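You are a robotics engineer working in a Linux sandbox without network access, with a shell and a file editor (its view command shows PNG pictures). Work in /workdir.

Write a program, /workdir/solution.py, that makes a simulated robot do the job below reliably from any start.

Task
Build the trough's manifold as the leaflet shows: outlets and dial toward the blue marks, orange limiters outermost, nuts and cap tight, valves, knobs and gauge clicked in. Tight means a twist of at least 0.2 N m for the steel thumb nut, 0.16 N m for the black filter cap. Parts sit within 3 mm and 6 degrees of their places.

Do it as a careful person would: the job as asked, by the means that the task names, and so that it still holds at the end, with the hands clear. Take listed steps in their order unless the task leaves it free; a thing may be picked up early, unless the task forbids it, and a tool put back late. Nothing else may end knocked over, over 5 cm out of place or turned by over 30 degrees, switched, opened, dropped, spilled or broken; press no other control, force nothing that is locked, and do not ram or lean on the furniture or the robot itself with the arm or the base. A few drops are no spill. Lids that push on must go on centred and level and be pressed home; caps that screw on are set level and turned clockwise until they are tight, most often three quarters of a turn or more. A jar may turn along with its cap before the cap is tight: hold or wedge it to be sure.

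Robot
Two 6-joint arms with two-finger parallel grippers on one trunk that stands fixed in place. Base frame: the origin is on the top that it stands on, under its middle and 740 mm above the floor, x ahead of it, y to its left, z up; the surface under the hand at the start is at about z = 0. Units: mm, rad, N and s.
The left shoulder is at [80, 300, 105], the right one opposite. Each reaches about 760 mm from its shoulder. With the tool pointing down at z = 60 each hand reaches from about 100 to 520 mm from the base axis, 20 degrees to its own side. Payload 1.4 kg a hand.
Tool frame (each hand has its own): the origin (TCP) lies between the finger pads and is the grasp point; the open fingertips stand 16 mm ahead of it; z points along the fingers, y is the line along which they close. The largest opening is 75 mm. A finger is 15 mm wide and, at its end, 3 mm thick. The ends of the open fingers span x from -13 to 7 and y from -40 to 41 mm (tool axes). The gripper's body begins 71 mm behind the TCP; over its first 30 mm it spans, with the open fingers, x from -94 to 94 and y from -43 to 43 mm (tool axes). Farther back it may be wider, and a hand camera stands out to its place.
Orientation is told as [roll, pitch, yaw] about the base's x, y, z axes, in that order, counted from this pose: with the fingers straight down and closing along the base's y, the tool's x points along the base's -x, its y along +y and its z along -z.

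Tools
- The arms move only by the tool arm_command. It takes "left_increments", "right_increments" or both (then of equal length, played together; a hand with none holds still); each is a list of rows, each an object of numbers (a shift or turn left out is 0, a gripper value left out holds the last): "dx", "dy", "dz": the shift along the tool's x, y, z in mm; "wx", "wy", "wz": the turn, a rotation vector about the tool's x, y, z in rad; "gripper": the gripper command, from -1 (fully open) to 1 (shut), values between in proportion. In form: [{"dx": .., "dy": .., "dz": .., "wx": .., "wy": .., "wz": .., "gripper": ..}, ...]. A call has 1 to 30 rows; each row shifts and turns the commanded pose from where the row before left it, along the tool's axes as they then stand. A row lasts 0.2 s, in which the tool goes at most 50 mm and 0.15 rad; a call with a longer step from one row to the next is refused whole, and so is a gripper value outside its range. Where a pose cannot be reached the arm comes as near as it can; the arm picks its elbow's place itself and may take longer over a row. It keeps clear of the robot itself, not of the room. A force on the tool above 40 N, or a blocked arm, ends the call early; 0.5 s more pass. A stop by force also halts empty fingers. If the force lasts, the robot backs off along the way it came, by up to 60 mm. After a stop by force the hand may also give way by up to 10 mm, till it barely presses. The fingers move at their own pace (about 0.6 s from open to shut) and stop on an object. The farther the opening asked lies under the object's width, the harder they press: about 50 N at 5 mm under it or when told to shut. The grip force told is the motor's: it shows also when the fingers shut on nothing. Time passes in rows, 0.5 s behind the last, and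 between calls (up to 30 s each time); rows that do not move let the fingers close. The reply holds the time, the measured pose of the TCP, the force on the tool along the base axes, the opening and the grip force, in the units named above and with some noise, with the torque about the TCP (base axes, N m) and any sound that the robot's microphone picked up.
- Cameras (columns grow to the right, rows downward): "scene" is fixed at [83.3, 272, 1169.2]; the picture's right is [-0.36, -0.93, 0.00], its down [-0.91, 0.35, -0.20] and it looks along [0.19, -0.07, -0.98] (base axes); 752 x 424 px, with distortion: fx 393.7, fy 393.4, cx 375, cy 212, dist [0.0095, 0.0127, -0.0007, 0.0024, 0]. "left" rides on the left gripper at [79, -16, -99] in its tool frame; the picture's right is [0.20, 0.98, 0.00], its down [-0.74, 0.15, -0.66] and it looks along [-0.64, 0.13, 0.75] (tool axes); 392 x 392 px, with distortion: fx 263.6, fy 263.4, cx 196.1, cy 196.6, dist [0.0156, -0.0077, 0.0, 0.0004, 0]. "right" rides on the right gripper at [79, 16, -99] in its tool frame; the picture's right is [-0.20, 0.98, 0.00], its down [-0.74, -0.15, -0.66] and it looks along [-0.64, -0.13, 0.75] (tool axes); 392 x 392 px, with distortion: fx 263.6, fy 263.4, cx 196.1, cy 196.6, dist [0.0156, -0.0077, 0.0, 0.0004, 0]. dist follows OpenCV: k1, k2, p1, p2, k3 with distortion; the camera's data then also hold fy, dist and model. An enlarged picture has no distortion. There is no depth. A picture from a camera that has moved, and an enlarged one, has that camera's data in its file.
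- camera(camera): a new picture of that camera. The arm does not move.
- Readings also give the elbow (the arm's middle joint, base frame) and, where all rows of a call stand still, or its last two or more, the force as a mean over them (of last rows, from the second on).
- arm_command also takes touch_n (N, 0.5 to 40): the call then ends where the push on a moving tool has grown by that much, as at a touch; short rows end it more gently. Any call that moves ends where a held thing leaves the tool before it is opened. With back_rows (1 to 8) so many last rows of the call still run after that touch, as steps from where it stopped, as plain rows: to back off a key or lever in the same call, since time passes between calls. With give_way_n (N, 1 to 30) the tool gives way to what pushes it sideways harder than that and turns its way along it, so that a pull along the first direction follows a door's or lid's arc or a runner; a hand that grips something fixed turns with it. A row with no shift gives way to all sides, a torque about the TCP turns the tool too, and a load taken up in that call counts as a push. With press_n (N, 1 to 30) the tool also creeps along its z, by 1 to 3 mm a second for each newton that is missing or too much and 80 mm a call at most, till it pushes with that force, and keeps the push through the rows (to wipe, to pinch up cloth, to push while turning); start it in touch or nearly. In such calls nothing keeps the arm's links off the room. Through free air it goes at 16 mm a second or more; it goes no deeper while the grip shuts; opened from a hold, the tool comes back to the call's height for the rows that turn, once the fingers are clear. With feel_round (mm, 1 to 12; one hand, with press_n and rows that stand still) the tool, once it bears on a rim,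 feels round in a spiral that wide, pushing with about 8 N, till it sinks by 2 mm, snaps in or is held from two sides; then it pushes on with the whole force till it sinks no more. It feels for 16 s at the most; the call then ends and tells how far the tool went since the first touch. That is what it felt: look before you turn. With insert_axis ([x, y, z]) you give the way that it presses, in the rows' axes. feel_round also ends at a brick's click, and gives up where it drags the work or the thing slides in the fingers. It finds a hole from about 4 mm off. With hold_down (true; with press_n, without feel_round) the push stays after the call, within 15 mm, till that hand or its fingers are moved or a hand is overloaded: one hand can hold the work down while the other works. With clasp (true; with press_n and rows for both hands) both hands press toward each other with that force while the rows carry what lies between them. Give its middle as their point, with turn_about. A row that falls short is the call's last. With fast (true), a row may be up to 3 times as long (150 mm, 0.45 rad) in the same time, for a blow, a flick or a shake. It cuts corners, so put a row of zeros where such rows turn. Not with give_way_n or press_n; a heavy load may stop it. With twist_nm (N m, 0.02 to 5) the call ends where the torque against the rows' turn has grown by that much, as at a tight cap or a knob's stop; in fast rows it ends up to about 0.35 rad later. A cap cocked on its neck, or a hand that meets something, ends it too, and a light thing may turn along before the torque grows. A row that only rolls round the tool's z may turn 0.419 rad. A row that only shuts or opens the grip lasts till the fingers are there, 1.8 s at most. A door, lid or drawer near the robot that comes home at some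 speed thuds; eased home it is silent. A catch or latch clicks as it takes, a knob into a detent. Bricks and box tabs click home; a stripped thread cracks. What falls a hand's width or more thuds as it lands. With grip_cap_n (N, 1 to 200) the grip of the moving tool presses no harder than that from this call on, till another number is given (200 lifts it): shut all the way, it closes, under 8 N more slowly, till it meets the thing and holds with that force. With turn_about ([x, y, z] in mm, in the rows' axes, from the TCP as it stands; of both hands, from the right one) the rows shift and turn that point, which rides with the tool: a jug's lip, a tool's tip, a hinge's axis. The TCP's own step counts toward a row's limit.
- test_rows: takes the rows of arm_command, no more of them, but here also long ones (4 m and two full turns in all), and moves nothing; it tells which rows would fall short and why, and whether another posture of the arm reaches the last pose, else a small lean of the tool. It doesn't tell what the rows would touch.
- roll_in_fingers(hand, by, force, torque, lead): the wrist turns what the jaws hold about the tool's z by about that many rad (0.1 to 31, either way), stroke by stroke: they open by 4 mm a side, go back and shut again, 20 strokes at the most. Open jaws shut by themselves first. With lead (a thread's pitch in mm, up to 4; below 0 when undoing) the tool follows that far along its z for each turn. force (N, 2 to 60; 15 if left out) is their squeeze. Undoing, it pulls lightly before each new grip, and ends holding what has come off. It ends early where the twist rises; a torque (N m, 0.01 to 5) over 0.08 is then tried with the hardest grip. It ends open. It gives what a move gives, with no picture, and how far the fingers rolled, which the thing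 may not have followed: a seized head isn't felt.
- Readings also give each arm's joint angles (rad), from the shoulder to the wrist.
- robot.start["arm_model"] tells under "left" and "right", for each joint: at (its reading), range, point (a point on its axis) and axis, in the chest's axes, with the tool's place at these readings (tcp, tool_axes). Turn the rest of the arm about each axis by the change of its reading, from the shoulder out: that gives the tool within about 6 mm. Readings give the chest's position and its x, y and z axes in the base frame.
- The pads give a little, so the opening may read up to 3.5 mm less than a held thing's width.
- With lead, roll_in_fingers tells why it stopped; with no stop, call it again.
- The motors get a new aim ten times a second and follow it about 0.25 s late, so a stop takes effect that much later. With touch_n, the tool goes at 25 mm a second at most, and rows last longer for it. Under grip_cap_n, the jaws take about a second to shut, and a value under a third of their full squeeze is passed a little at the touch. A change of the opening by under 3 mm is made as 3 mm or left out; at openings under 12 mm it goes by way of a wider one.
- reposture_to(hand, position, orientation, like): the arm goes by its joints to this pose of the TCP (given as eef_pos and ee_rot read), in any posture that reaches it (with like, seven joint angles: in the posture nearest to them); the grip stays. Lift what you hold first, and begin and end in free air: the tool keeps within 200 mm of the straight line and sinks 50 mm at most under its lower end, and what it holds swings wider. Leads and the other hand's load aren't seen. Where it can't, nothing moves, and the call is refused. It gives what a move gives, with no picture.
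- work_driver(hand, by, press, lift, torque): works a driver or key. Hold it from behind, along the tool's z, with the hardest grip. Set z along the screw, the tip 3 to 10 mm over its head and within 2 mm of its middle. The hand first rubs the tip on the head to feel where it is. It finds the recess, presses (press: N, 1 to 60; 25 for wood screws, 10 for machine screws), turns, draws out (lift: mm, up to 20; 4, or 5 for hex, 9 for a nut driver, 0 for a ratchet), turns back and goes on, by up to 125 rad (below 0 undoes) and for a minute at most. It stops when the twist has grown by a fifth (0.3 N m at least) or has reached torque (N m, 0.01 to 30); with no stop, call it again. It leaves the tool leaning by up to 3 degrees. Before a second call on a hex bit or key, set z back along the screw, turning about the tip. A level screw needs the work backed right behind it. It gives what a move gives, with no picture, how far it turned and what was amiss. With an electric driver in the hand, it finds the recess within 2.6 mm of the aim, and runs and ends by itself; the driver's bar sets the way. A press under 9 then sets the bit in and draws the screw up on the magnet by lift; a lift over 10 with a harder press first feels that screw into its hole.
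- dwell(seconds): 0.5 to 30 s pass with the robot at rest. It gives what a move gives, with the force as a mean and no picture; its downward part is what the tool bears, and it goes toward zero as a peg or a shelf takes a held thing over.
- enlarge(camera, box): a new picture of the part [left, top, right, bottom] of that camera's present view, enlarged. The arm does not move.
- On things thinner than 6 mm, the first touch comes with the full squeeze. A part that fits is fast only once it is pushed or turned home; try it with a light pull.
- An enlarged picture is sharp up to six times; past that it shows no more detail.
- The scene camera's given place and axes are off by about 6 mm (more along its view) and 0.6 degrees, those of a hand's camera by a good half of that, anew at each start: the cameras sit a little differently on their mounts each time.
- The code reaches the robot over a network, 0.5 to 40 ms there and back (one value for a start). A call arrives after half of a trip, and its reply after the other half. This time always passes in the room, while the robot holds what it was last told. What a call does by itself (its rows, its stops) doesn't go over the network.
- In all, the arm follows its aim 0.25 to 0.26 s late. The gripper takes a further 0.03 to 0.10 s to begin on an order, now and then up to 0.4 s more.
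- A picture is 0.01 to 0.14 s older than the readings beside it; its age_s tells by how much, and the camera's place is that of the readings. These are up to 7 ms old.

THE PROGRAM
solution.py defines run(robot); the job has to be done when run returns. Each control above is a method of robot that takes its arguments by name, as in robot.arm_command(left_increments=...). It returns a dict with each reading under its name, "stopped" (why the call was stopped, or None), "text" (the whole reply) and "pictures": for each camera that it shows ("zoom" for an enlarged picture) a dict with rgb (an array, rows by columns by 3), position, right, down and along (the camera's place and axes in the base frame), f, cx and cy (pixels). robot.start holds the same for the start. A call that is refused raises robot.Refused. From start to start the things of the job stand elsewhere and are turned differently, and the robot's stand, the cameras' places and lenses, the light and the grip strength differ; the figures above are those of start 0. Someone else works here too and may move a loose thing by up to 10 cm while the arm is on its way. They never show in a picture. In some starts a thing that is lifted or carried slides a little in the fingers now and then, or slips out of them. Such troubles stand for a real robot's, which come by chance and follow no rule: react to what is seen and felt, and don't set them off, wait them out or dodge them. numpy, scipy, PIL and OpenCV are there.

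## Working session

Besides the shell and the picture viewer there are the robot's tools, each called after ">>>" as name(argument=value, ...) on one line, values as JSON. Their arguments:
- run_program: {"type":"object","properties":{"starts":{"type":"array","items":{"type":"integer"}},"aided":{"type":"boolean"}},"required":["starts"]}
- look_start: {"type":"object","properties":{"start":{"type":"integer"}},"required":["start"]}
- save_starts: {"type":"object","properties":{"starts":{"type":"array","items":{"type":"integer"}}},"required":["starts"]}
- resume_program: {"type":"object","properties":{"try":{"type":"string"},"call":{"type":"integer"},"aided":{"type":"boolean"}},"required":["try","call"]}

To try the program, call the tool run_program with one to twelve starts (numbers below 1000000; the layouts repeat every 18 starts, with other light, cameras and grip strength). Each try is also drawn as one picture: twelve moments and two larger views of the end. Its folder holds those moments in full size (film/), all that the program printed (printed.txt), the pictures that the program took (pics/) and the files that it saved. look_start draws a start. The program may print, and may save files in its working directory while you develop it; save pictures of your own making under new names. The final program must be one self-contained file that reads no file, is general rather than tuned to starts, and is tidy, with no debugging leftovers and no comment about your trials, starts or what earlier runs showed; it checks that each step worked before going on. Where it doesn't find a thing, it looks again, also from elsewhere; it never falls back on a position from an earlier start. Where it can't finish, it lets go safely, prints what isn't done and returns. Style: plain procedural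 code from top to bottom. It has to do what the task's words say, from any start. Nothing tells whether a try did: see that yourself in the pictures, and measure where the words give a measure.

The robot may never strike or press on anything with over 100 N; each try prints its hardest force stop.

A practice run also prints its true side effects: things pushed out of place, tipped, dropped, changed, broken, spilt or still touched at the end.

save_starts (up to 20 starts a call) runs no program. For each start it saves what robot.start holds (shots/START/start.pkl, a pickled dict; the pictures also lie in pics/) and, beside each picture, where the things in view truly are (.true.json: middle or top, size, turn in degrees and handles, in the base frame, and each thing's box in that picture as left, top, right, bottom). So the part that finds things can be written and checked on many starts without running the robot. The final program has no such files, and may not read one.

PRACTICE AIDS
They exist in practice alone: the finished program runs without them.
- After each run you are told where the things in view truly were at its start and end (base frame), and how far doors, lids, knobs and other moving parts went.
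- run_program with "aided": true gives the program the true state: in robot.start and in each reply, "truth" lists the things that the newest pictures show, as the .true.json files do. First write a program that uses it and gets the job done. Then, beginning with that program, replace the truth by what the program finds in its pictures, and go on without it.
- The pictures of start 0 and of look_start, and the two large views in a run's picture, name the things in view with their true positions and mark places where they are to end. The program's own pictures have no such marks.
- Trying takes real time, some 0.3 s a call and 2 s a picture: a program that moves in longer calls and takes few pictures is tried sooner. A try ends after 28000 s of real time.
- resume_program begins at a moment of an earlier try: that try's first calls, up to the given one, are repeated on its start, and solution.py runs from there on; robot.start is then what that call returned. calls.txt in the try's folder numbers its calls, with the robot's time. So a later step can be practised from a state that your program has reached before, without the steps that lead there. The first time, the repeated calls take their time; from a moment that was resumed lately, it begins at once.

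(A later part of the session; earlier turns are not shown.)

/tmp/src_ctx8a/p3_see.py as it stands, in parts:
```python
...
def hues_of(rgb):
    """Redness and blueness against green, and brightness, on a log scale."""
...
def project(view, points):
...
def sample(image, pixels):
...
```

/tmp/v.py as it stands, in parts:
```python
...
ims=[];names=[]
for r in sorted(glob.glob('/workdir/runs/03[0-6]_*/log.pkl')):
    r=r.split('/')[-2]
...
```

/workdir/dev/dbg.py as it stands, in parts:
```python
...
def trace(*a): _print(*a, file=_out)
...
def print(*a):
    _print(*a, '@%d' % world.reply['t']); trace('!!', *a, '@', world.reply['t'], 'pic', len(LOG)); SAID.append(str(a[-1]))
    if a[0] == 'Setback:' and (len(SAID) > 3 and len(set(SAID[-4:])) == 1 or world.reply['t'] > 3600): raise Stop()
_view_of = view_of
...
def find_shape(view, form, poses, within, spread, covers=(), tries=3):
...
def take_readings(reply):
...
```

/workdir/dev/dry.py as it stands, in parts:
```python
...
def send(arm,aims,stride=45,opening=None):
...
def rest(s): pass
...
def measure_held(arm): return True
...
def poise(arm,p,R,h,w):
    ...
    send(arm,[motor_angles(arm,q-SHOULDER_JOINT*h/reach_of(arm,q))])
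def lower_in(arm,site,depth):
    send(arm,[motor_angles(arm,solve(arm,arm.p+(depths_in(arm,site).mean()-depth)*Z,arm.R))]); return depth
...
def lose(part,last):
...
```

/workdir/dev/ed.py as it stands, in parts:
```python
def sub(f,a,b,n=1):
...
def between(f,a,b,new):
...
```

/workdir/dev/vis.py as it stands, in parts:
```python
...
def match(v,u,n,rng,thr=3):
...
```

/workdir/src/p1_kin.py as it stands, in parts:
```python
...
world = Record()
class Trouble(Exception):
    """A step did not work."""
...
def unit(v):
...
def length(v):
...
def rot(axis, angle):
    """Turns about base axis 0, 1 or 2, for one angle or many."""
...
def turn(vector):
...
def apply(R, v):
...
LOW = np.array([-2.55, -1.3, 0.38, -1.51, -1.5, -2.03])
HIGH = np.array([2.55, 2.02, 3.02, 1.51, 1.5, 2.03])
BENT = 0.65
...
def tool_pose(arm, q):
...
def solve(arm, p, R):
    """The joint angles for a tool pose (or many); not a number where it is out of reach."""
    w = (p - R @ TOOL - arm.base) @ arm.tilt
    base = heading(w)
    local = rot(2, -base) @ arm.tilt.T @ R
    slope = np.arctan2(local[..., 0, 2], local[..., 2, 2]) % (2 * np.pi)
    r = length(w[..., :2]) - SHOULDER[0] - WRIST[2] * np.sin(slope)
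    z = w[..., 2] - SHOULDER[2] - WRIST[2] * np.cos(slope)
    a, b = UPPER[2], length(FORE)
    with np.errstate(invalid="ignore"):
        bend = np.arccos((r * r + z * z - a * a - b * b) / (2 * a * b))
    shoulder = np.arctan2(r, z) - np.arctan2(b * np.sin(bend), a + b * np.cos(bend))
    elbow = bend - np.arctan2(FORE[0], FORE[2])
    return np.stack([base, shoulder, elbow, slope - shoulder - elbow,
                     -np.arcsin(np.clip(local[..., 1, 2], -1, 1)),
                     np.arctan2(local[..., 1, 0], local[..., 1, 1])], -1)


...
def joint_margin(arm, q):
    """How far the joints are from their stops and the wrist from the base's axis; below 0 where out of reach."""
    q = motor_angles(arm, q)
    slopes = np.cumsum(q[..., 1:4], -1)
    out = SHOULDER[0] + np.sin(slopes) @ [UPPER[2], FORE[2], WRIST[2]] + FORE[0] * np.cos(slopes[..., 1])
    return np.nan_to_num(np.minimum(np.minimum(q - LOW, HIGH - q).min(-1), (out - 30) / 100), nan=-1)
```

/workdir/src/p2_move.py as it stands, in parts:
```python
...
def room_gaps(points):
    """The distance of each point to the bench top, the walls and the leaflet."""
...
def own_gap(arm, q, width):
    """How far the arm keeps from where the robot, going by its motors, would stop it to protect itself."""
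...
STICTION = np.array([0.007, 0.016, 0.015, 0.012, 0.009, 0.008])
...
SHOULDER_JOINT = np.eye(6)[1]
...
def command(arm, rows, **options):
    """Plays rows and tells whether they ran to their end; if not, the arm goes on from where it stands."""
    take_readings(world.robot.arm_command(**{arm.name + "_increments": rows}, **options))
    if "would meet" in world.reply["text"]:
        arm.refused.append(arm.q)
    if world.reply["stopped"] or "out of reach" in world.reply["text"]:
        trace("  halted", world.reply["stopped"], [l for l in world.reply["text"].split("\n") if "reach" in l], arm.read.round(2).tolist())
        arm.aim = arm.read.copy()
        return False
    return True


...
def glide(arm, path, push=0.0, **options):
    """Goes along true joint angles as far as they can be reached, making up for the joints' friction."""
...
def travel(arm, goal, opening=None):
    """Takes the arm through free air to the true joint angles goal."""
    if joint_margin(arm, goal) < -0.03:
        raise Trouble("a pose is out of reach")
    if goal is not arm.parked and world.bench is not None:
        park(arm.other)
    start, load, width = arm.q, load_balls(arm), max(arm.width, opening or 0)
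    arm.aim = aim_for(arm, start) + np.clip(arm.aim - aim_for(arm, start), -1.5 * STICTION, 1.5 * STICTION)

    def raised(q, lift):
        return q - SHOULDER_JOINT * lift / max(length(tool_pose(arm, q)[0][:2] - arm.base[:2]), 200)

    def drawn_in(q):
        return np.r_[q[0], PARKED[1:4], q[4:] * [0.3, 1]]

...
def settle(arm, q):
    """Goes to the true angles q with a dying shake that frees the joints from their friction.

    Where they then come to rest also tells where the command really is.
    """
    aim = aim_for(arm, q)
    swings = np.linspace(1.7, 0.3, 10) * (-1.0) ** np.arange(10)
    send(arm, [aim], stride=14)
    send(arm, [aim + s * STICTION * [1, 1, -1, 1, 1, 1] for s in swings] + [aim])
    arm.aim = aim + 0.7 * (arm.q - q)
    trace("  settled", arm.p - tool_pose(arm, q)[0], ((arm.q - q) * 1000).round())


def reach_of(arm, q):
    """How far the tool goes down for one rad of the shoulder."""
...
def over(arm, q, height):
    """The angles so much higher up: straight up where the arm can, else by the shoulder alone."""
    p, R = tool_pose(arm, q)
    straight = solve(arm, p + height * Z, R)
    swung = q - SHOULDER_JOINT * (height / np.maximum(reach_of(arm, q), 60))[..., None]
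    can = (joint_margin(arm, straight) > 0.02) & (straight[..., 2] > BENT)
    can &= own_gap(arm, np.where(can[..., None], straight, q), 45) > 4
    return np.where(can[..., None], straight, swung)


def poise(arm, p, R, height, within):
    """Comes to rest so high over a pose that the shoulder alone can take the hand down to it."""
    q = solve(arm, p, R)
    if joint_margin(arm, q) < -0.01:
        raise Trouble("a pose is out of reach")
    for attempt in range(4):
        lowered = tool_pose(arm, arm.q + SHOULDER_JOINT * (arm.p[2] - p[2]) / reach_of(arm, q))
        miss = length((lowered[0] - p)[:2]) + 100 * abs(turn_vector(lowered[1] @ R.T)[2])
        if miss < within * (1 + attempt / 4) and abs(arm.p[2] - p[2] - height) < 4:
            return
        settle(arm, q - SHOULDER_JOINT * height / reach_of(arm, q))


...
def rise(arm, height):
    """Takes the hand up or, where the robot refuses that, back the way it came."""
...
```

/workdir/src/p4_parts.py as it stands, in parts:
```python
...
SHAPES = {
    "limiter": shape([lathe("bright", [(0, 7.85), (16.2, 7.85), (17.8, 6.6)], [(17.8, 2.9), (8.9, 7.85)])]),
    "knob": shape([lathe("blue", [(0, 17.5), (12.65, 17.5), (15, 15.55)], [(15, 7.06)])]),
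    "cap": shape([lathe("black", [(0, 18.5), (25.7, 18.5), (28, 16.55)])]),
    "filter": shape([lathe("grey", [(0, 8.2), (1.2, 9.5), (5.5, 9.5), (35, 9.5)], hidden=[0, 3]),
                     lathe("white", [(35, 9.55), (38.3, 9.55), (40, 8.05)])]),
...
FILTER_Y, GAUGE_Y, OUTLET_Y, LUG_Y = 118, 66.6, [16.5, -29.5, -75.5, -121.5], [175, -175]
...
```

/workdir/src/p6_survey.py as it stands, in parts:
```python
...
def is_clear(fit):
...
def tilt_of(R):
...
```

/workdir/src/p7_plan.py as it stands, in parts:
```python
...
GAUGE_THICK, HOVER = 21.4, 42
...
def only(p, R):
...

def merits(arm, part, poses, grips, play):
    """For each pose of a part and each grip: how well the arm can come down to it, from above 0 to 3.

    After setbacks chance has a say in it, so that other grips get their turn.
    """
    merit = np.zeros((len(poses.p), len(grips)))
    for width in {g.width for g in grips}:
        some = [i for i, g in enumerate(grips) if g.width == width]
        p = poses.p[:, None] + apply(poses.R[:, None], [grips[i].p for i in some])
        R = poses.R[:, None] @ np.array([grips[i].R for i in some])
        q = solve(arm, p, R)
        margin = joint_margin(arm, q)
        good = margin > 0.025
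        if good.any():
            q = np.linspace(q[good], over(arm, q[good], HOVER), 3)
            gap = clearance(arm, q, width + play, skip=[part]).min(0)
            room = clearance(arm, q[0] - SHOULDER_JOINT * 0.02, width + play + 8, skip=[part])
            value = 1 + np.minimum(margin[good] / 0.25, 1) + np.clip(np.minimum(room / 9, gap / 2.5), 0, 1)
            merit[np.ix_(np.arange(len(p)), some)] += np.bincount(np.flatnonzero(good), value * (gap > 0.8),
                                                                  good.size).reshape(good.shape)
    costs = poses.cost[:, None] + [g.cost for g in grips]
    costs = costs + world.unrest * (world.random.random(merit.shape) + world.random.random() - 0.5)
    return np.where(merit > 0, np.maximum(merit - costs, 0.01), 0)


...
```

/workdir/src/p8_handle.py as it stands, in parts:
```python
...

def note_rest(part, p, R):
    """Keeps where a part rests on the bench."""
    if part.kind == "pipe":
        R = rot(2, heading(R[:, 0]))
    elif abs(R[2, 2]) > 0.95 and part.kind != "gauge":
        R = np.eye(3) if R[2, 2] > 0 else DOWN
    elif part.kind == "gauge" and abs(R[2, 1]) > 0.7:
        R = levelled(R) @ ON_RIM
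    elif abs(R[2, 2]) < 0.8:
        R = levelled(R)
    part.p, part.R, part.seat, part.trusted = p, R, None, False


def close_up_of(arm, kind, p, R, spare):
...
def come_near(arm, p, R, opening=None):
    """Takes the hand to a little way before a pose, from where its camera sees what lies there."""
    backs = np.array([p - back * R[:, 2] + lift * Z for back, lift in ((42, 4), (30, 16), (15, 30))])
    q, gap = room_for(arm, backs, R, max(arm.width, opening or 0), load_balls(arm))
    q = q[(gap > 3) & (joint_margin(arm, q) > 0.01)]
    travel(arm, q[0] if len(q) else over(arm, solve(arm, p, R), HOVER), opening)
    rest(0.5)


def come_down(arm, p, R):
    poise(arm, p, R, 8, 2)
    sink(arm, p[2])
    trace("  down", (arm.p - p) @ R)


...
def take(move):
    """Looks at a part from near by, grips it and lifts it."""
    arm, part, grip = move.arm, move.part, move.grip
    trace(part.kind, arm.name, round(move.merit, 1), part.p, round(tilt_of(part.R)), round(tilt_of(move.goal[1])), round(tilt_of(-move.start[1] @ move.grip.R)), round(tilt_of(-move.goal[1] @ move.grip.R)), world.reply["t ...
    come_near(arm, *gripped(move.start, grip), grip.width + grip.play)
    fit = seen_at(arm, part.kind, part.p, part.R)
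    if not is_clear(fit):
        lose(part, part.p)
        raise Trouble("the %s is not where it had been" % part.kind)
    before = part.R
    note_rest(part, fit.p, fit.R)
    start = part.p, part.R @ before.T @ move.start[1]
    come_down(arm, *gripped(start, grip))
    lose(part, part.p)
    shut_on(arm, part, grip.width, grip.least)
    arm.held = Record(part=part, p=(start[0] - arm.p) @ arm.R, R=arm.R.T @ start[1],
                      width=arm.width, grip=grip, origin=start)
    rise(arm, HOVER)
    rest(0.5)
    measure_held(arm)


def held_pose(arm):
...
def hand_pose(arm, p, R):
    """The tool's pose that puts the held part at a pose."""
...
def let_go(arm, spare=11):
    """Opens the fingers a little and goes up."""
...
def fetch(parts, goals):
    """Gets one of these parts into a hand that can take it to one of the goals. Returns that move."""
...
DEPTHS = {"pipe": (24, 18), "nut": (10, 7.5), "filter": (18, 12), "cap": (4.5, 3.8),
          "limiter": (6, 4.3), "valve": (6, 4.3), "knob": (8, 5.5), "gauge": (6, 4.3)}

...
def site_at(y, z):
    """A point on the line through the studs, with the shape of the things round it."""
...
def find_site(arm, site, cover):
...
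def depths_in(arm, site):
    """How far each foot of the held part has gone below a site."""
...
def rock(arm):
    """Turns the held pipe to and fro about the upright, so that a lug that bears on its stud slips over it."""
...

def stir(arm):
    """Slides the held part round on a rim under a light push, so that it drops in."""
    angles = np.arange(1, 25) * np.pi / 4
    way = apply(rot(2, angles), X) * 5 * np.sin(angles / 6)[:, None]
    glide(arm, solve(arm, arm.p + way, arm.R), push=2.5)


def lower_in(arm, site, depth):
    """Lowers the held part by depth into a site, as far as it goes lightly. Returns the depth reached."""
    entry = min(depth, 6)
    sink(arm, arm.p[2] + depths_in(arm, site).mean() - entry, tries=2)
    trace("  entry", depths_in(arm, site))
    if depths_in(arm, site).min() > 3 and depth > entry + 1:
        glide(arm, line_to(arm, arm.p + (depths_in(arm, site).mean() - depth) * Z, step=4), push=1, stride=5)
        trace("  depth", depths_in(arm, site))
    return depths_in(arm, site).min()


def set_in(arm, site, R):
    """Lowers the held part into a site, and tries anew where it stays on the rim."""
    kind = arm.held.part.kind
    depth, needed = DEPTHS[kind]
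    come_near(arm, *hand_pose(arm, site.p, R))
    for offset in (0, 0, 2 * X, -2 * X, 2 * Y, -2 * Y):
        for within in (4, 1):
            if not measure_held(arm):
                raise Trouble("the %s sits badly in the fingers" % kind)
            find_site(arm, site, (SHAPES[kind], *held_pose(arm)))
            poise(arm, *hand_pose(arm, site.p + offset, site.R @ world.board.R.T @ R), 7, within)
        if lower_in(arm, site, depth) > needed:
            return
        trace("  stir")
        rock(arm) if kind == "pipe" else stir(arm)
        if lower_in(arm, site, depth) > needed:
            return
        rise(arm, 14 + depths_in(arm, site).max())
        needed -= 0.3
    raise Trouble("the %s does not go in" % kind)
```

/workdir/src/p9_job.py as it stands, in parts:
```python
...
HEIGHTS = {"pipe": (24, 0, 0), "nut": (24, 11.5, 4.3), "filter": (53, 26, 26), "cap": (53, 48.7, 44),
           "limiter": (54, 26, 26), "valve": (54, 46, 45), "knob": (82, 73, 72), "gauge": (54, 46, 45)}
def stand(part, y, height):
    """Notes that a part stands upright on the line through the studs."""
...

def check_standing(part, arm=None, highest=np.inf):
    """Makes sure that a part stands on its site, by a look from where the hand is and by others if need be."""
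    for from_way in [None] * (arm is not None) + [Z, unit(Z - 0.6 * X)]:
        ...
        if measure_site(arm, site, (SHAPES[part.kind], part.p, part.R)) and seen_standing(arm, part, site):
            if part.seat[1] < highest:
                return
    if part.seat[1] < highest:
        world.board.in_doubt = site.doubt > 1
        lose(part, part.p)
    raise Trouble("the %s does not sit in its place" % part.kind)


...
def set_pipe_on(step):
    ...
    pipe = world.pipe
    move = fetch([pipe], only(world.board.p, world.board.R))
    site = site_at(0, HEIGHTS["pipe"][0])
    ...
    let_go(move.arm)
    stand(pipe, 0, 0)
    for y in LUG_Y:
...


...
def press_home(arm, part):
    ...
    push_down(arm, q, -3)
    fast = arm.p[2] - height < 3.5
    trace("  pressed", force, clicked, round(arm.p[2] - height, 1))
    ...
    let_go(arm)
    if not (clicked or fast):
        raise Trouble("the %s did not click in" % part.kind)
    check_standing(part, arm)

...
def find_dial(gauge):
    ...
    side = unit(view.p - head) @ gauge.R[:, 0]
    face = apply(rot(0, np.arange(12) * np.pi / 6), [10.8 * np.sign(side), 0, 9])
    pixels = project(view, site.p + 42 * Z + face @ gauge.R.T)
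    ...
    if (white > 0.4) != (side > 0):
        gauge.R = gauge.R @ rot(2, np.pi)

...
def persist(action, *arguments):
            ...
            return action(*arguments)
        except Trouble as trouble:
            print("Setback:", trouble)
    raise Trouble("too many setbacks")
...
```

View /tmp/a.png

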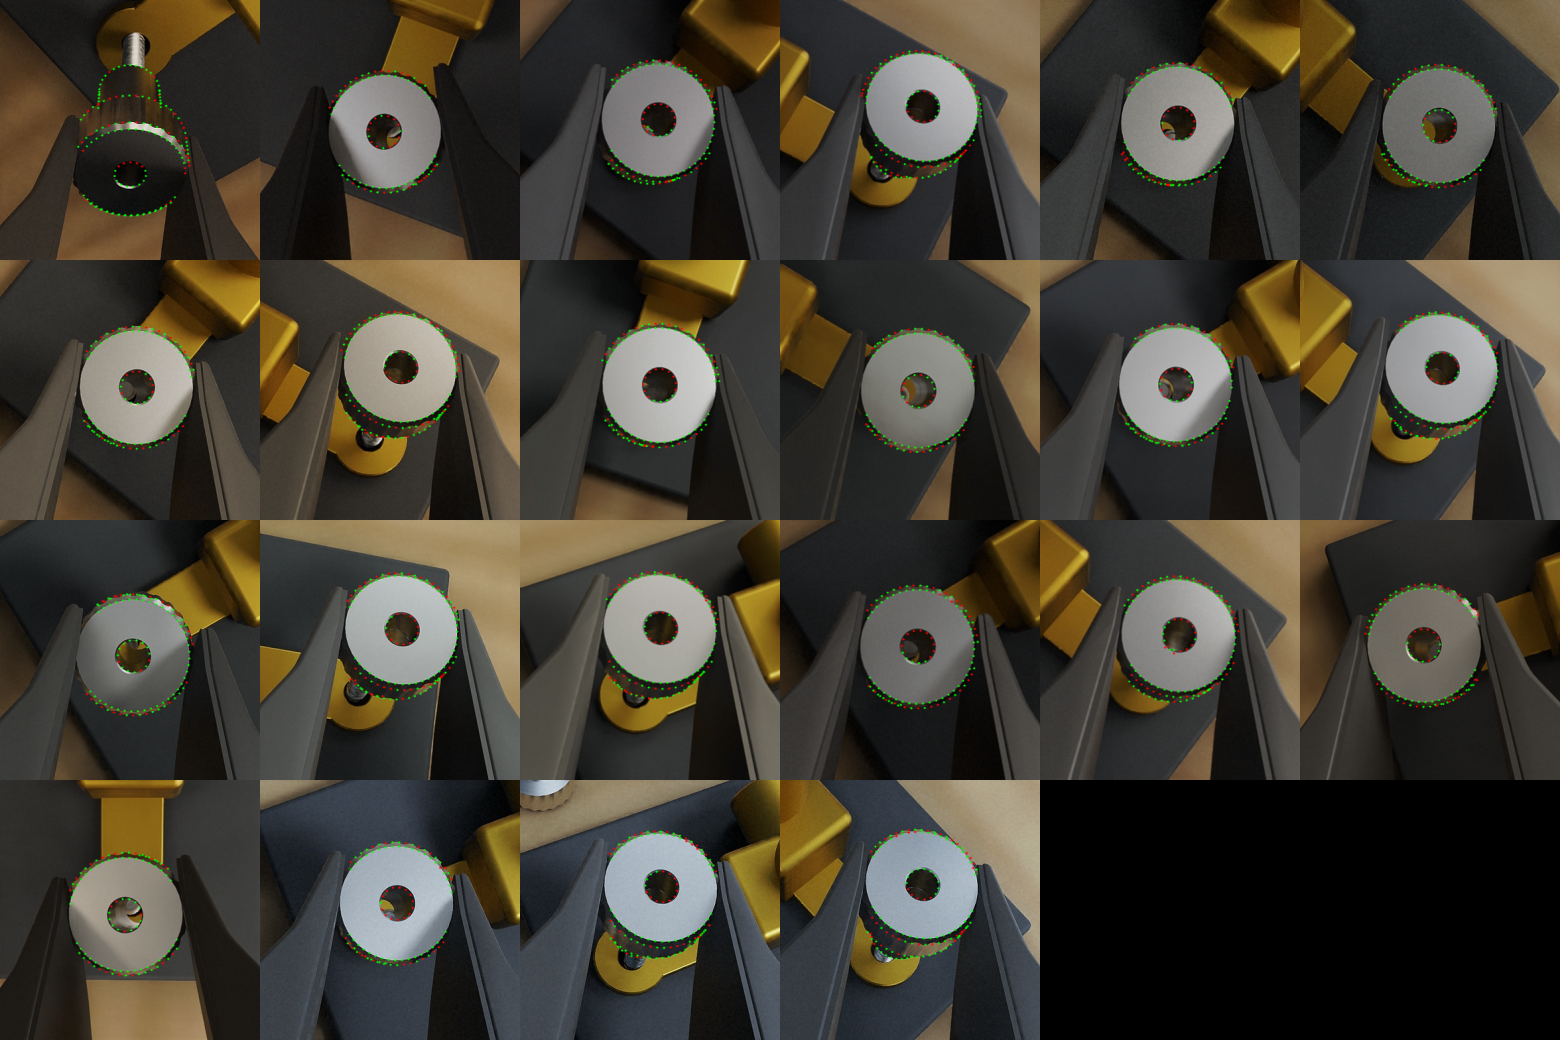

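```bash
cd /workdir; export OMP_NUM_THREADS=1 OPENBLAS_NUM_THREADS=1; sed -i 's/03\[0-6\]_/03[3-6]_/' /tmp/v.py; timeout 500 python /tmp/v.py
```

```text
033_start19 412 -0.78 light -1.4 abs 19 ticks 0.07 vs bezel -0.34
033_start19 421 0.65 light -0.11 abs 90 ticks 0.24 vs bezel 1.22
033_start24 403 -0.57 light -2.15 abs 9 ticks 0.11 vs bezel -0.65
033_start24 412 0.78 light 0.28 abs 187 ticks 0.25 vs bezel 1.45
033_start29 399 -0.8 light -2.24 abs 5 ticks 0.07 vs bezel -0.4
033_start29 406 0.77 light -0.03 abs 124 ticks 0.37 vs bezel 1.76
033_start43 381 0.41 light 0.41 abs 170 ticks 0.1 vs bezel 1.31
033_start43 392 0.75 light -0.19 abs 90 ticks 0.27 vs bezel 1.59
036_start36 457 -0.77 light -2.19 abs 5 ticks 0.06 vs bezel -0.34
036_start36 464 0.77 light 0.07 abs 117 ticks 0.33 vs bezel 1.63
036_start40 620 -0.73 light -2.23 abs 6 ticks 0.09 vs bezel -0.41
036_start40 627 0.71 light -0.32 abs 86 ticks 0.31 vs bezel 1.59
036_start40 630 -0.72 light -0.27 abs 90 ticks 0.31 vs bezel 1.66
036_start40 637 0.74 light -1.91 abs 11 ticks 0.08 vs bezel -0.45
036_start40 640 -0.78 light -1.74 abs 15 ticks 0.08 vs bezel -0.44
036_start40 647 0.67 light 0.07 abs 130 ticks 0.33 vs bezel 1.39
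036_start46 404 -0.77 light -1.31 abs 28 ticks 0.08 vs bezel -0.38
036_start46 411 0.77 light 0.14 abs 148 ticks 0.33 vs bezel 1.62
036_start48 401 -0.61 light -2.05 abs 8 ticks 0.06 vs bezel -0.29
036_start48 408 0.78 light 0.15 abs 135 ticks 0.35 vs bezel 1.76
036_start52 547 -0.75 light -2.05 abs 9 ticks 0.08 vs bezel -0.65
036_start52 554 0.75 light 0.21 abs 156 ticks 0.34 vs bezel 1.6
036_start74 496 -0.52 light -1.98 abs 11 ticks 0.06 vs bezel -0.44
036_start74 503 0.76 light 0.41 abs 198 ticks 0.36 vs bezel 1.69
```

```bash
cd /workdir; cat runs/03[3-6]_*/trace.txt | grep pressed | awk '{print $2,$3,$4}' | sort | uniq -c | sort -k2,2n -k4,4n | awk '{printf "%s×(%s %s %s) ", $1,$2,$3,$4}'; echo; cat runs/03[3-6]_*/trace.txt | grep -o 'heard: .*' | sort | uniq -c; cat runs/03[3-6]_*/trace.txt | grep -o ' settled.*' | python -c "
import sys,re,numpy as np
a=np.array([[float(x) for x in re.findall(r'-?\d+\.?\d*',l)] for l in sys.stdin]); print(len(a))
for k,n in ((np.hypot(a[:,0],a[:,1]),'xy'),(a[:,2],'z'),(abs(a[:,3:]).max(1),'q')): print(n,np.percentile(k,[1,5,50,90,95,98,99,99.5,100]).round(1))"; cat runs/03[3-6]_*/trace.txt | grep -o ' down \[.*' | python -c "
import sys,re,numpy as np
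a=np.array([[float(x) for x in re.findall(r'-?\d+\.?\d*',l)] for l in sys.stdin]); print(len(a)); print(a[np.argsort(-np.linalg.norm(a,axis=1))[:14]])"
```

```text
2×(8 True 0.5) 1×(8 True 0.6) 2×(14 True 0.2) 4×(14 True 0.3) 13×(14 True 0.4) 10×(14 True 0.5) 5×(14 True 0.6) 2×(14 True 0.7) 1×(14 True 0.8) 1×(14 True 0.9) 1×(14 True 1.4) 2×(20 True 0.2) 2×(20 True 0.3) 3×(20 True 0.4) 5×(20 True 0.5) 3×(20 True 0.6) 1×(20 True 0.8) 1×(20 True 0.9) 1×(25 True 0.2) 3×(25 True 0.3) 12×(25 True 0.4) 12×(25 True 0.5) 6×(25 True 0.6) 5×(25 True 0.7) 4×(25 True 0.8) 2×(25 True 0.9) 1×(25 True 1.1) 1×(34 False 0.4) 2×(34 False 0.5) 1×(34 False 3.2) 
      1 heard: pop
    108 heard: snap
1372
xy [ 0.1  0.3  0.9  2.1  2.8  4.3  6.7  7.4 15.7]
z [-6.1 -2.9 -0.2  1.2  1.9  3.7  8.3 12.1 13.9]
q [ 2.   2.   5.  12.  17.  26.  29.3 32.1 67. ]
485
[[ -8.2  10.1  11.5]
 [ -3.2   5.  -12. ]
 [  5.8  -1.4   4.6]
 [  0.    1.6   5.2]
 [  3.7   1.1   3.8]
 [ -2.   -1.8  -4.3]
 [ -2.5   0.1   4.1]
 [  3.4  -0.    3. ]
 [ -1.7   2.    3.6]
 [  3.3   0.7   2.8]
 [  0.3  -1.2   4.1]
 [  3.5  -1.2   2. ]
 [ -3.2  -0.6   2.5]
 [  0.9   1.5   3.6]]
```

```bash
cd /workdir; cat > /tmp/s.py <<'E'
import glob,re
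for f in sorted(glob.glob('/workdir/runs/03[3-6]_*/trace.txt')):
    L=open(f).read().split('\n'); ctx='';last=-9
    for i,l in enumerate(L):
        l=re.sub(r'#\d+','',l)
        if 'settled' in l:
            n=[float(x) for x in re.findall(r'-?\d+\.?\d*',l)]
            if n[2]>4.5 or n[0]**2+n[1]**2>25:
                if i-last>1: print('\n',f.split('/')[-2],head[:60],'|',ctx[:30],end=' ')
                print(n[:3],end=' '); last=i
        else:
            ctx=l
            if re.match(r'(\w+) (left|right)|screw|gauge',l): head=l
E
python /tmp/s.py
```

```text
 033_start19 valve right 3.0 [145.2  45.8  12.1] 90 0 25 65 1188.9 |   held [ 0. -0.  0.] [ 0.  2.  [3.1, 3.1, 8.3] 
 033_start19 knob left 1.5 [506.5 -58.    0. ] 0 0 30 30 1543.3 |   see knob [-0.3 -3.1 -0.3] 0. [0.3, 2.8, 5.5] 
 033_start19 knob left 1.6 [ 456.4 -146.6    0. ] 0 0 30 30 1606.4 |   see knob [ 1.1 -2.4 -0.5] 0. [1.1, -0.4, 5.7] 
 033_start23 limiter right 1.6 [595.2 -96.9   0. ] 0 0 30 30 1287.2 |   site [-0.3  0.2 -1. ] [-1.   [0.1, -0.2, 5.9] 
 033_start23 limiter right 1.6 [595.2 -96.9   0. ] 0 0 30 30 1287.2 |   site [-0.3  0.2 -1. ] [-1.   [-0.7, 0.5, 9.0] 
 033_start23 limiter right 1.6 [595.2 -96.9   0. ] 0 0 30 30 1287.2 |   site [-2.1 -1.8 -3.8] [-5.   [-0.8, 0.6, 6.3] 
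 033_start32 limiter left 1.2 [641.8  81.6   0. ] 0 0 38 38 1130.8 |   see limiter [-0.9 -2.  -2.9] [1.2, 0.6, 6.0] 
 033_start32 gauge left 3.0 [309.1 863.6  11.1] 90 0 45 45 1784.8 |   see gauge [-1.  -0.2 -1.7] 0 [1.3, 1.8, 4.7] 
 033_start43 limiter right 3.0 [ 238.8 -232.4    0. ] 0 0 0 0 1127.9 |   see limiter [ 0.6 -1.3 -0.9] [-5.8, -4.3, -2.5] 
 033_start43 limiter right 2.9 [  59.1 -166.1    0.3] 0 0 0 0 1270.8 |   see limiter [ 0.6 -2.2 -0.3] [-3.9, 5.0, 2.2] 
 033_start56 nut left 2.8 [565.4 524.3   7.3] 77 77 38 38 655.7 |   see nut [ 1.4  0.4 -2.2] 0.8 [0.1, -0.5, 5.0] 
 033_start56 valve right 3.0 [470.3 -63.6  11.8] 89 0 34 55 1337.3 |   held [-0.  0.  0.] [ 0. -1.  [4.6, 5.3, -2.7] 
 033_start56 valve left 1.7 [116.3 185.4  11.9] 90 90 39 29 1595.8 |   held [ 1.8 -1.   1.7] [-12.  [4.0, -3.3, 4.9] 
 036_start36 nut left 1.9 [207.6 595.    7.3] 77 0 24 55 675.9 |   see nut [-2.  -1.1  0.1] 0.7 [-0.8, -5.6, -3.3] 
 036_start36 knob right 1.5 [598.3 -29.3   0. ] 0 0 30 30 1777.7 |   see knob [-1.3  2.1  0.7] 0. [1.8, 1.2, 9.4] 
 036_start40 screw cap left 31 |   halted stopped in row 2 (lef [-6.7, -0.5, 0.1] 
 036_start40 limiter left 1.7 [ 260.1 -208.9    0. ] 0 0 20 20 1574.7 |   see limiter [ 1.7 -0.3  1.6] [-1.8, -0.2, 5.9] 
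 036_start40 limiter left 1.7 [ 260.1 -208.9    0. ] 0 0 20 20 1574.7 |   see limiter [ 1.7 -0.3  1.6] [0.4, -2.8, 8.3] 
 036_start40 limiter left 3.0 [137.9  -1.8   0. ] 0 0 0 0 1727.4 |   see limiter [1.7 0.7 0.6] 0. [-5.3, -0.3, 0.1] 
 036_start40 valve right 3.0 [215.9   7.   12.2] 91 0 26 65 1766.2 |   site [-2.5 -2.4 -0.9] [ 1.   [0.6, 0.8, 5.2] 
 036_start44 limiter right 2.0 [492.1 -98.6   0. ] 0 0 20 20 1402.2 |   see limiter [2.3 1.9 1.1] 0. [-3.9, 5.8, -1.1] 
 036_start49 nut left 2.7 [ 310.4 -152.1    7.6] 78 0 23 55 669.0 |   see nut [ 3.8 -0.8 -3.3] 0.7 [-4.8, -3.4, 2.5] 
 036_start52 gauge left 2.6 [93.7 76.9 11.7] 91 90 44 45 2140.0 |   see gauge [ 1.3 -0.6 -0. ] 0 [-2.1, -2.3, 6.1] 
 036_start53 pipe left 2.5 [483.1 -17.1   0. ] 0 0 24 24 259.5 |   see pipe [-2.  -3.   1.6] 0. [-7.9, -9.3, 12.2] [-7.3, -8.9, 12.0] [-6.2, -7.9, 12.1] [11.8, 10.3, -15.1] 
 036_start53 pipe left 2.5 [483.1 -17.1   0. ] 0 0 24 24 259.5 |   held [-0.3 -0.1  0.3] [ 3. - [3.9, 6.1, -2.6] 
 036_start74 pipe left 3.0 [449.8 287.5   0. ] 0 0 0 0 267.0 |   see pipe [-2.2 -1.   0.4] 0. [3.5, 7.6, 13.9] [3.4, 6.6, 13.5] [3.2, 6.0, 13.0] [3.3, 5.9, 12.4] 
 036_start74 pipe left 2.8 [448.8 286.7  -0. ] 0 0 0 0 338.3 |   see pipe [-0.8 -0.5  0.3] 0. [-2.6, 8.2, 13.0] [-2.1, 7.1, 12.2] [-1.8, 6.4, 12.1] [-1.5, 5.9, 11.7] 
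```

```bash
cd /workdir; cp -r src /tmp/src_ctx9a; cat dev/ed.py; cat > /tmp/e.py <<'E'
exec(open('/workdir/dev/ed.py').read())
# kinematics without NaN
sub('p1','''(or many); not a number where it is out of reach."""''','''(or many); where it is out of reach, the elbow is past its stop."""''')
sub('p1','''    with np.errstate(invalid="ignore"):
        bend = np.arccos((r * r + z * z - a * a - b * b) / (2 * a * b))
''','''    bend = np.arccos(np.clip((r * r + z * z - a * a - b * b) / (2 * a * b), -1, 1))
''')
sub('p1','''np.nan_to_num(np.minimum(np.minimum(q - LOW, HIGH - q).min(-1), (out - 30) / 100), nan=-1)''','''np.minimum(np.minimum(q - LOW, HIGH - q).min(-1), (out - 30) / 100)''')
sub('p2','''    can &= own_gap(arm, np.where(can[..., None], straight, q), 45) > 4
''','''    can &= own_gap(arm, straight, 45) > 4
''')
sub('p2','''    take_readings(world.robot.arm_command(**{arm.name + "_increments": rows}, **options))
''','''    try:
        take_readings(world.robot.arm_command(**{arm.name + "_increments": rows}, **options))
    except world.robot.Refused as refusal:
        arm.aim = arm.read.copy()
        raise Trouble(refusal) from refusal
''')
sub('p2','''    send(arm, [aim], stride=14)
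''','''    send(arm, [aim + 0.8 * STICTION * np.tanh((q - arm.q) / STICTION)], stride=14)
''')
sub('p2','''        settle(arm, q - SHOULDER_JOINT * height / reach_of(arm, q))
''','''        if attempt > 1 and length(arm.p - tool_pose(arm, above)[0]) > 8:
            raise Trouble("something holds the %s hand up" % arm.name)
        settle(arm, above)
''')
sub('p2','''        raise Trouble("a pose is out of reach")
    for attempt in range(4):
''','''        raise Trouble("a pose is out of reach")
    above = q - SHOULDER_JOINT * height / reach_of(arm, q)
    for attempt in range(4):
''')
# planning
sub('p7','''            value = 1 + np.minimum(margin[good] / 0.25, 1) + np.clip(np.minimum(room / 9, gap / 2.5), 0, 1)
''','''            value = 1 + np.minimum(margin[good] / 0.25, q[0, :, 2] / 0.6 - 0.6).clip(0, 1)
            value += np.minimum(room / 9, gap / 2.5).clip(0, 1) - sight_is_barred(arm, p[good], R[good])
''')
sub('p7','''def merits(''','''def sight_is_barred(arm, p, R):
    """For each tool pose, whether the leaflet hides the fingertips' place from the camera as the hand comes near."""
    tips, eye = p + 12 * R[..., 2], p + R @ (arm.mount_p - HOVER * Z)
    return room_gaps(np.linspace(tips, eye, 6)[1:]).min(0) < 0


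def merits(''')
# handling
sub('p8','''                note_rest(part, p, R)
                return True
''','''                note_rest(part, p, R)
                part.trusted = length((p - part.last)[:2]) < 10
                return True
''')
between('p8','''    q = q[(gap > 3)''','''def come_down''','''    q = q[(gap > 3) & (joint_margin(arm, q) > 0.01) & (q[:, 2] > BENT)]
    goal = q[0] if len(q) else over(arm, solve(arm, p, R), HOVER)
    travel(arm, goal, opening)
    settle(arm, goal)
    rest(0.5)


''')
sub('p8','''    """Looks at a part from near by, grips it and lifts it."""''','''    """Looks at a part from near by, grips it and lifts it.

    A part that does not show from there is gripped only once a search has found it in that same place.
    """''')
between('p8','''    if not is_clear(fit):
        lose''','''    start = part.p, part.R @''','''    before = part.R
    if fit.share > 0.55 and fit.count > 45:
        note_rest(part, fit.p, fit.R)
    elif not part.trusted:
        lose(part, part.p)
        raise Trouble("the %s is not where it had been" % part.kind)
''')
sub('p8','''"limiter": (6, 4.3), "valve"''','''"limiter": (7, 5.3), "valve"''')
between('p8','''def stir(arm):''','''def lower_in''','''def stir(arm):
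    """Slides the held part to and fro every way under a light push, so that it drops in."""
    steps = np.arange(1, 49)
    way = apply(rot(2, steps * np.pi / 24), X) * 4 * np.sin(steps * np.pi / 3)[:, None]
    glide(arm, solve(arm, arm.p + way, arm.R), push=2.5)


''')
sub('p8','''    entry = min(depth, 6)
''','''    entry = depth if depth < 7.5 else 6
''')
s=open('/workdir/src/p8_handle.py').read(); s=s[:s.index('def set_in(')]+'''def set_in(arm, site, R):
    """Lowers the held part into a site, and tries anew where it stays on the rim or slips down beside it."""
    kind, bias = arm.held.part.kind, np.zeros(3)
    depth, needed = DEPTHS[kind]
    come_near(arm, *hand_pose(arm, site.p, R))
    for offset in (0, 0, 2 * X, -2 * X, 2 * Y, -2 * Y):
        for within in (4, 1):
            if not measure_held(arm):
                raise Trouble("the %s sits badly in the fingers" % kind)
            find_site(arm, site, (SHAPES[kind], *held_pose(arm)))
            poise(arm, *hand_pose(arm, site.p + bias + offset, site.R @ world.board.R.T @ R), 7, within)
        reached = lower_in(arm, site, depth)
        if reached < needed:
            trace("  stir")
            rock(arm) if kind == "pipe" else stir(arm)
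            reached = lower_in(arm, site, depth)
        aside = (held_pose(arm)[0] - site.p - bias) * [1, 1, 0]
        trace("  aside", aside[:2])
        if reached > needed and length(aside) < 4.5:
            return
        bias -= 3.5 * unit(aside) * (reached > needed)
        rise(arm, 14 + depths_in(arm, site).max())
        needed -= 0.3
    raise Trouble("the %s does not go in" % kind)
'''; open('/workdir/src/p8_handle.py','w').write(s)
# job
sub('p9','''def check_standing(''','''def seen_stuck(arm, part, site):
    """Tells whether a part that should have dropped in shows askew in its socket's mouth, and notes it there."""
    form, foot = SHAPES[part.kind], site.p + (HEIGHTS[part.kind][0] - 5 - part.seat[1]) * Z
    poses = [(foot, turn(0.15 * way)) for way in (0 * X, X, -X, Y, -Y)]
    fit = find_shape(close_up_of(arm, part.kind, foot, site.R, 14), form, poses, 5, [3, 3, 3, 0.15, 0.15, 0.1],
                     [(site.form, site.p, site.R)])
    trace("  stuck?", fit.p - foot, round(tilt_of(fit.R)), round(fit.share, 2), round(fit.colour, 2), round(fit.count))
    if is_clear(fit):
        part.p, part.R, part.seat, part.trusted = fit.p, fit.R, None, True
    return is_clear(fit)


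def check_standing(''')
sub('p9','''            if part.seat[1] < highest:
                return
''','''            if part.seat[1] < highest:
                return
        elif part.kind in ("limiter", "filter") and seen_stuck(arm, part, site):
            raise Trouble("the %s has stuck in the mouth of its socket" % part.kind)
''')
between('p9','''    move = fetch([pipe]''','''    stand(pipe, 0, 0)''','''    arm = fetch([pipe], only(world.board.p, world.board.R)).arm
    site = site_at(0, HEIGHTS["pipe"][0])
    site.radius, site.feet = 150, np.outer(LUG_Y, Y)
    p, R = hand_pose(arm, site.p, site.R)
    sight = R @ arm.mount_R[:, 2] @ site.R
    too_flat = np.arctan2(sight[0], -sight[2]) - 0.7
    if too_flat > 0.1:
        come_near(arm, p + 15 * Z, turn(too_flat * site.R[:, 1]) @ R)
        find_site(arm, site, (SHAPES["pipe"], *held_pose(arm)))
    set_in(arm, site, world.board.R)
    let_go(arm)
''')
sub('p9','''fast = arm.p[2] - height < 3.5''','''fast = arm.p[2] - height < 1.8''')
sub('p9','''    if not (clicked or fast):
''','''    if "pop" in world.heard or not (clicked or fast):
''')
between('p9','''    face = apply(rot(0''','''        gauge.R = gauge.R @ rot(2, np.pi)''','''    rings = apply(rot(0, np.arange(60) * np.pi / 30), np.array([[[10.8, 0, 9]], [[9.7, 0, 19]]]) * np.sign(side))
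    pixels = project(view, site.p + 42 * Z + rings @ gauge.R.T)
    face, bezel = np.median(sample(hues_of(view.rgb), pixels)[..., 2], 1)
    trace("  dial", round(side, 2), round(face - bezel, 2))
    if abs(side) < 0.3:
        raise Trouble("the gauge's face was not seen")
    if (face > bezel + 0.5) != (side > 0):
''')
sub('p9','''        except Trouble as trouble:
            print("Setback:", trouble)''','''        except (Trouble, ValueError, world.robot.Refused) as trouble:
            print("Setback:", trouble)''')
E
python /tmp/e.py; sed -i "s|    if a\[0\] == 'Setback:' and|    if a[0] == 'Setback:' and not isinstance(a[1], Trouble): trace(traceback.format_exc())\n&|" dev/dbg.py; grep -n "Setback" dev/dbg.py; cat dev/mk.sh; cat dev/dry.py | head -70; grep -n "isnan\|nan" src/*.py
```

```text
def sub(f,a,b,n=1):
    f='/workdir/src/'+[x for x in __import__('os').listdir('/workdir/src') if x.startswith(f)][0]
    s=open(f).read(); assert s.count(a)>=1,(f,a); assert n==0 or s.count(a)==n,(f,a,s.count(a)); open(f,'w').write(s.replace(a,b))
def between(f,a,b,new):
    f='/workdir/src/'+[x for x in __import__('os').listdir('/workdir/src') if x.startswith(f)][0]
    s=open(f).read(); i=s.index(a); j=s.index(b,i) if b else len(s); open(f,'w').write(s[:i]+new+s[j:])
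14:    if a[0] == 'Setback:' and not isinstance(a[1], Trouble): trace(traceback.format_exc())
15:    if a[0] == 'Setback:' and (len(SAID) > 3 and len(set(SAID[-4:])) == 1 or world.reply['t'] > 3600): raise Stop()
#!/bin/bash
cd /workdir; cat src/p*.py dev/dbg.py "$@" > solution.py
"""dry run of the whole job on a survey state with perfect senses"""
exec(open('/workdir/dev/h.py').read())
OUT=[]
def trace(*a):
    if a[0] in SIZES and len(a)>7: OUT.append(f'{a[0][:3]}:{a[1][0]}{a[2]}/{a[6]}>{a[7]}')
    if a[0]=='screw': OUT.append(f'sc{a[2][0]}{a[3]}')
    if a[0]=="gauge" and len(a)<8: OUT.append(f'g{a[1][0]}{a[4]},{a[3]}')
_print=print
def print(*a): OUT.append('!!'+' '.join(map(str,a)))
MINGAP=[]
def send(arm,aims,stride=45,opening=None):
    arm.aim=np.array(aims[-1]); arm.read=arm.aim.copy(); locate(arm)
    if opening is not None: arm.width=opening
def rest(s): pass
def set_opening(arm,o,squeeze=200): arm.width=o;arm.squeeze=0
def shut_on(arm,part,width,least=0): arm.width=width;arm.squeeze=30
def seen_at(arm,kind,p,R,*a,**k): return Record(p=p,R=R,share=1,colour=1,count=99)
def measure_held(arm): return True
def measure_site(arm,site,cover): site.doubt=1; return True
def poise(arm,p,R,h,w):
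    q=solve(arm,p,R)
    if joint_margin(arm,q)<-0.01: raise Trouble('poise out of reach')
    send(arm,[motor_angles(arm,q-SHOULDER_JOINT*h/reach_of(arm,q))])
def lower_in(arm,site,depth):
    send(arm,[motor_angles(arm,solve(arm,arm.p+(depths_in(arm,site).mean()-depth)*Z,arm.R))]); return depth
def sink(arm,h,tries=3):
    send(arm,[motor_angles(arm,arm.q+SHOULDER_JOINT*(arm.p[2]-h)/reach_of(arm,arm.q))])
def turn_stroke(arm,part,p,yaws,lowest): p[2]=lowest; return 2
def press_home(arm,part): let_go(arm); check_standing(part,arm)
def find_dial(g): look_at(g.p + 42 * Z, 170, unit(0.8 * Z - g.R[:, 0] * np.sign(g.R[0, 0] + 1e-9)))
def find_shape(view,form,poses,*a,**k): return Record(p=poses[0][0],R=poses[0][1],share=1,colour=1,count=99)
def close_up(*a): return None
_lay=lay_down
def lay_down(arm,p,R):
    part=arm.held.part; _lay(arm,p,R); note_rest(part,p,R); OUT.append('+')
def search(part):
    note_rest(part,*part.was); return True
_lose=lose
def lose(part,last):
    if part.p is not None: part.was=part.p,part.R
    _lose(part,last)
def prepare(name):
    loadck(name)
    if not hasattr(world.arms[0],'told'):
        upgrade(); old=[p for p in world.parts if p.kind!='pipe']; allS=world.sightings
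        for n in list(range(4,len(allS),16))+[len(allS)]:
            world.sightings=allS[:n]; calibrate(22)
        gather_parts(); A=[];B=[]
        for o in old:
            n=min([p for p in world.parts if p.kind==o.kind],key=lambda p:length(p.p-o.p)); A.append(o.p[:2]);B.append(n.p[:2])
        A,B=np.array(A),np.array(B)
        x=least_squares(lambda x:(A@rot(2,x[2])[:2,:2].T+x[:2]-B).ravel(),np.zeros(3),loss='soft_l1').x
        for t in (world.board,world.bench,world.pipe): t.p=rot(2,x[2])@t.p+[*x[:2],0]; t.R=rot(2,x[2])@t.R
        world.parts.append(world.pipe)
if __name__=='__main__':
  for name in sys.argv[1:]:
    prepare(name); OUT.clear(); t0=time.time()
    for step in leaflet_steps():
        try: persist(do_step,step)
        except Trouble:
            OUT.append('FAILED '+step.kind); break
    _print(name,round(time.time()-t0),__import__('re').sub(r'(!![^!]*)\1+',r'\1(rep) ',' '.join(OUT))[:900],flush=True)
```

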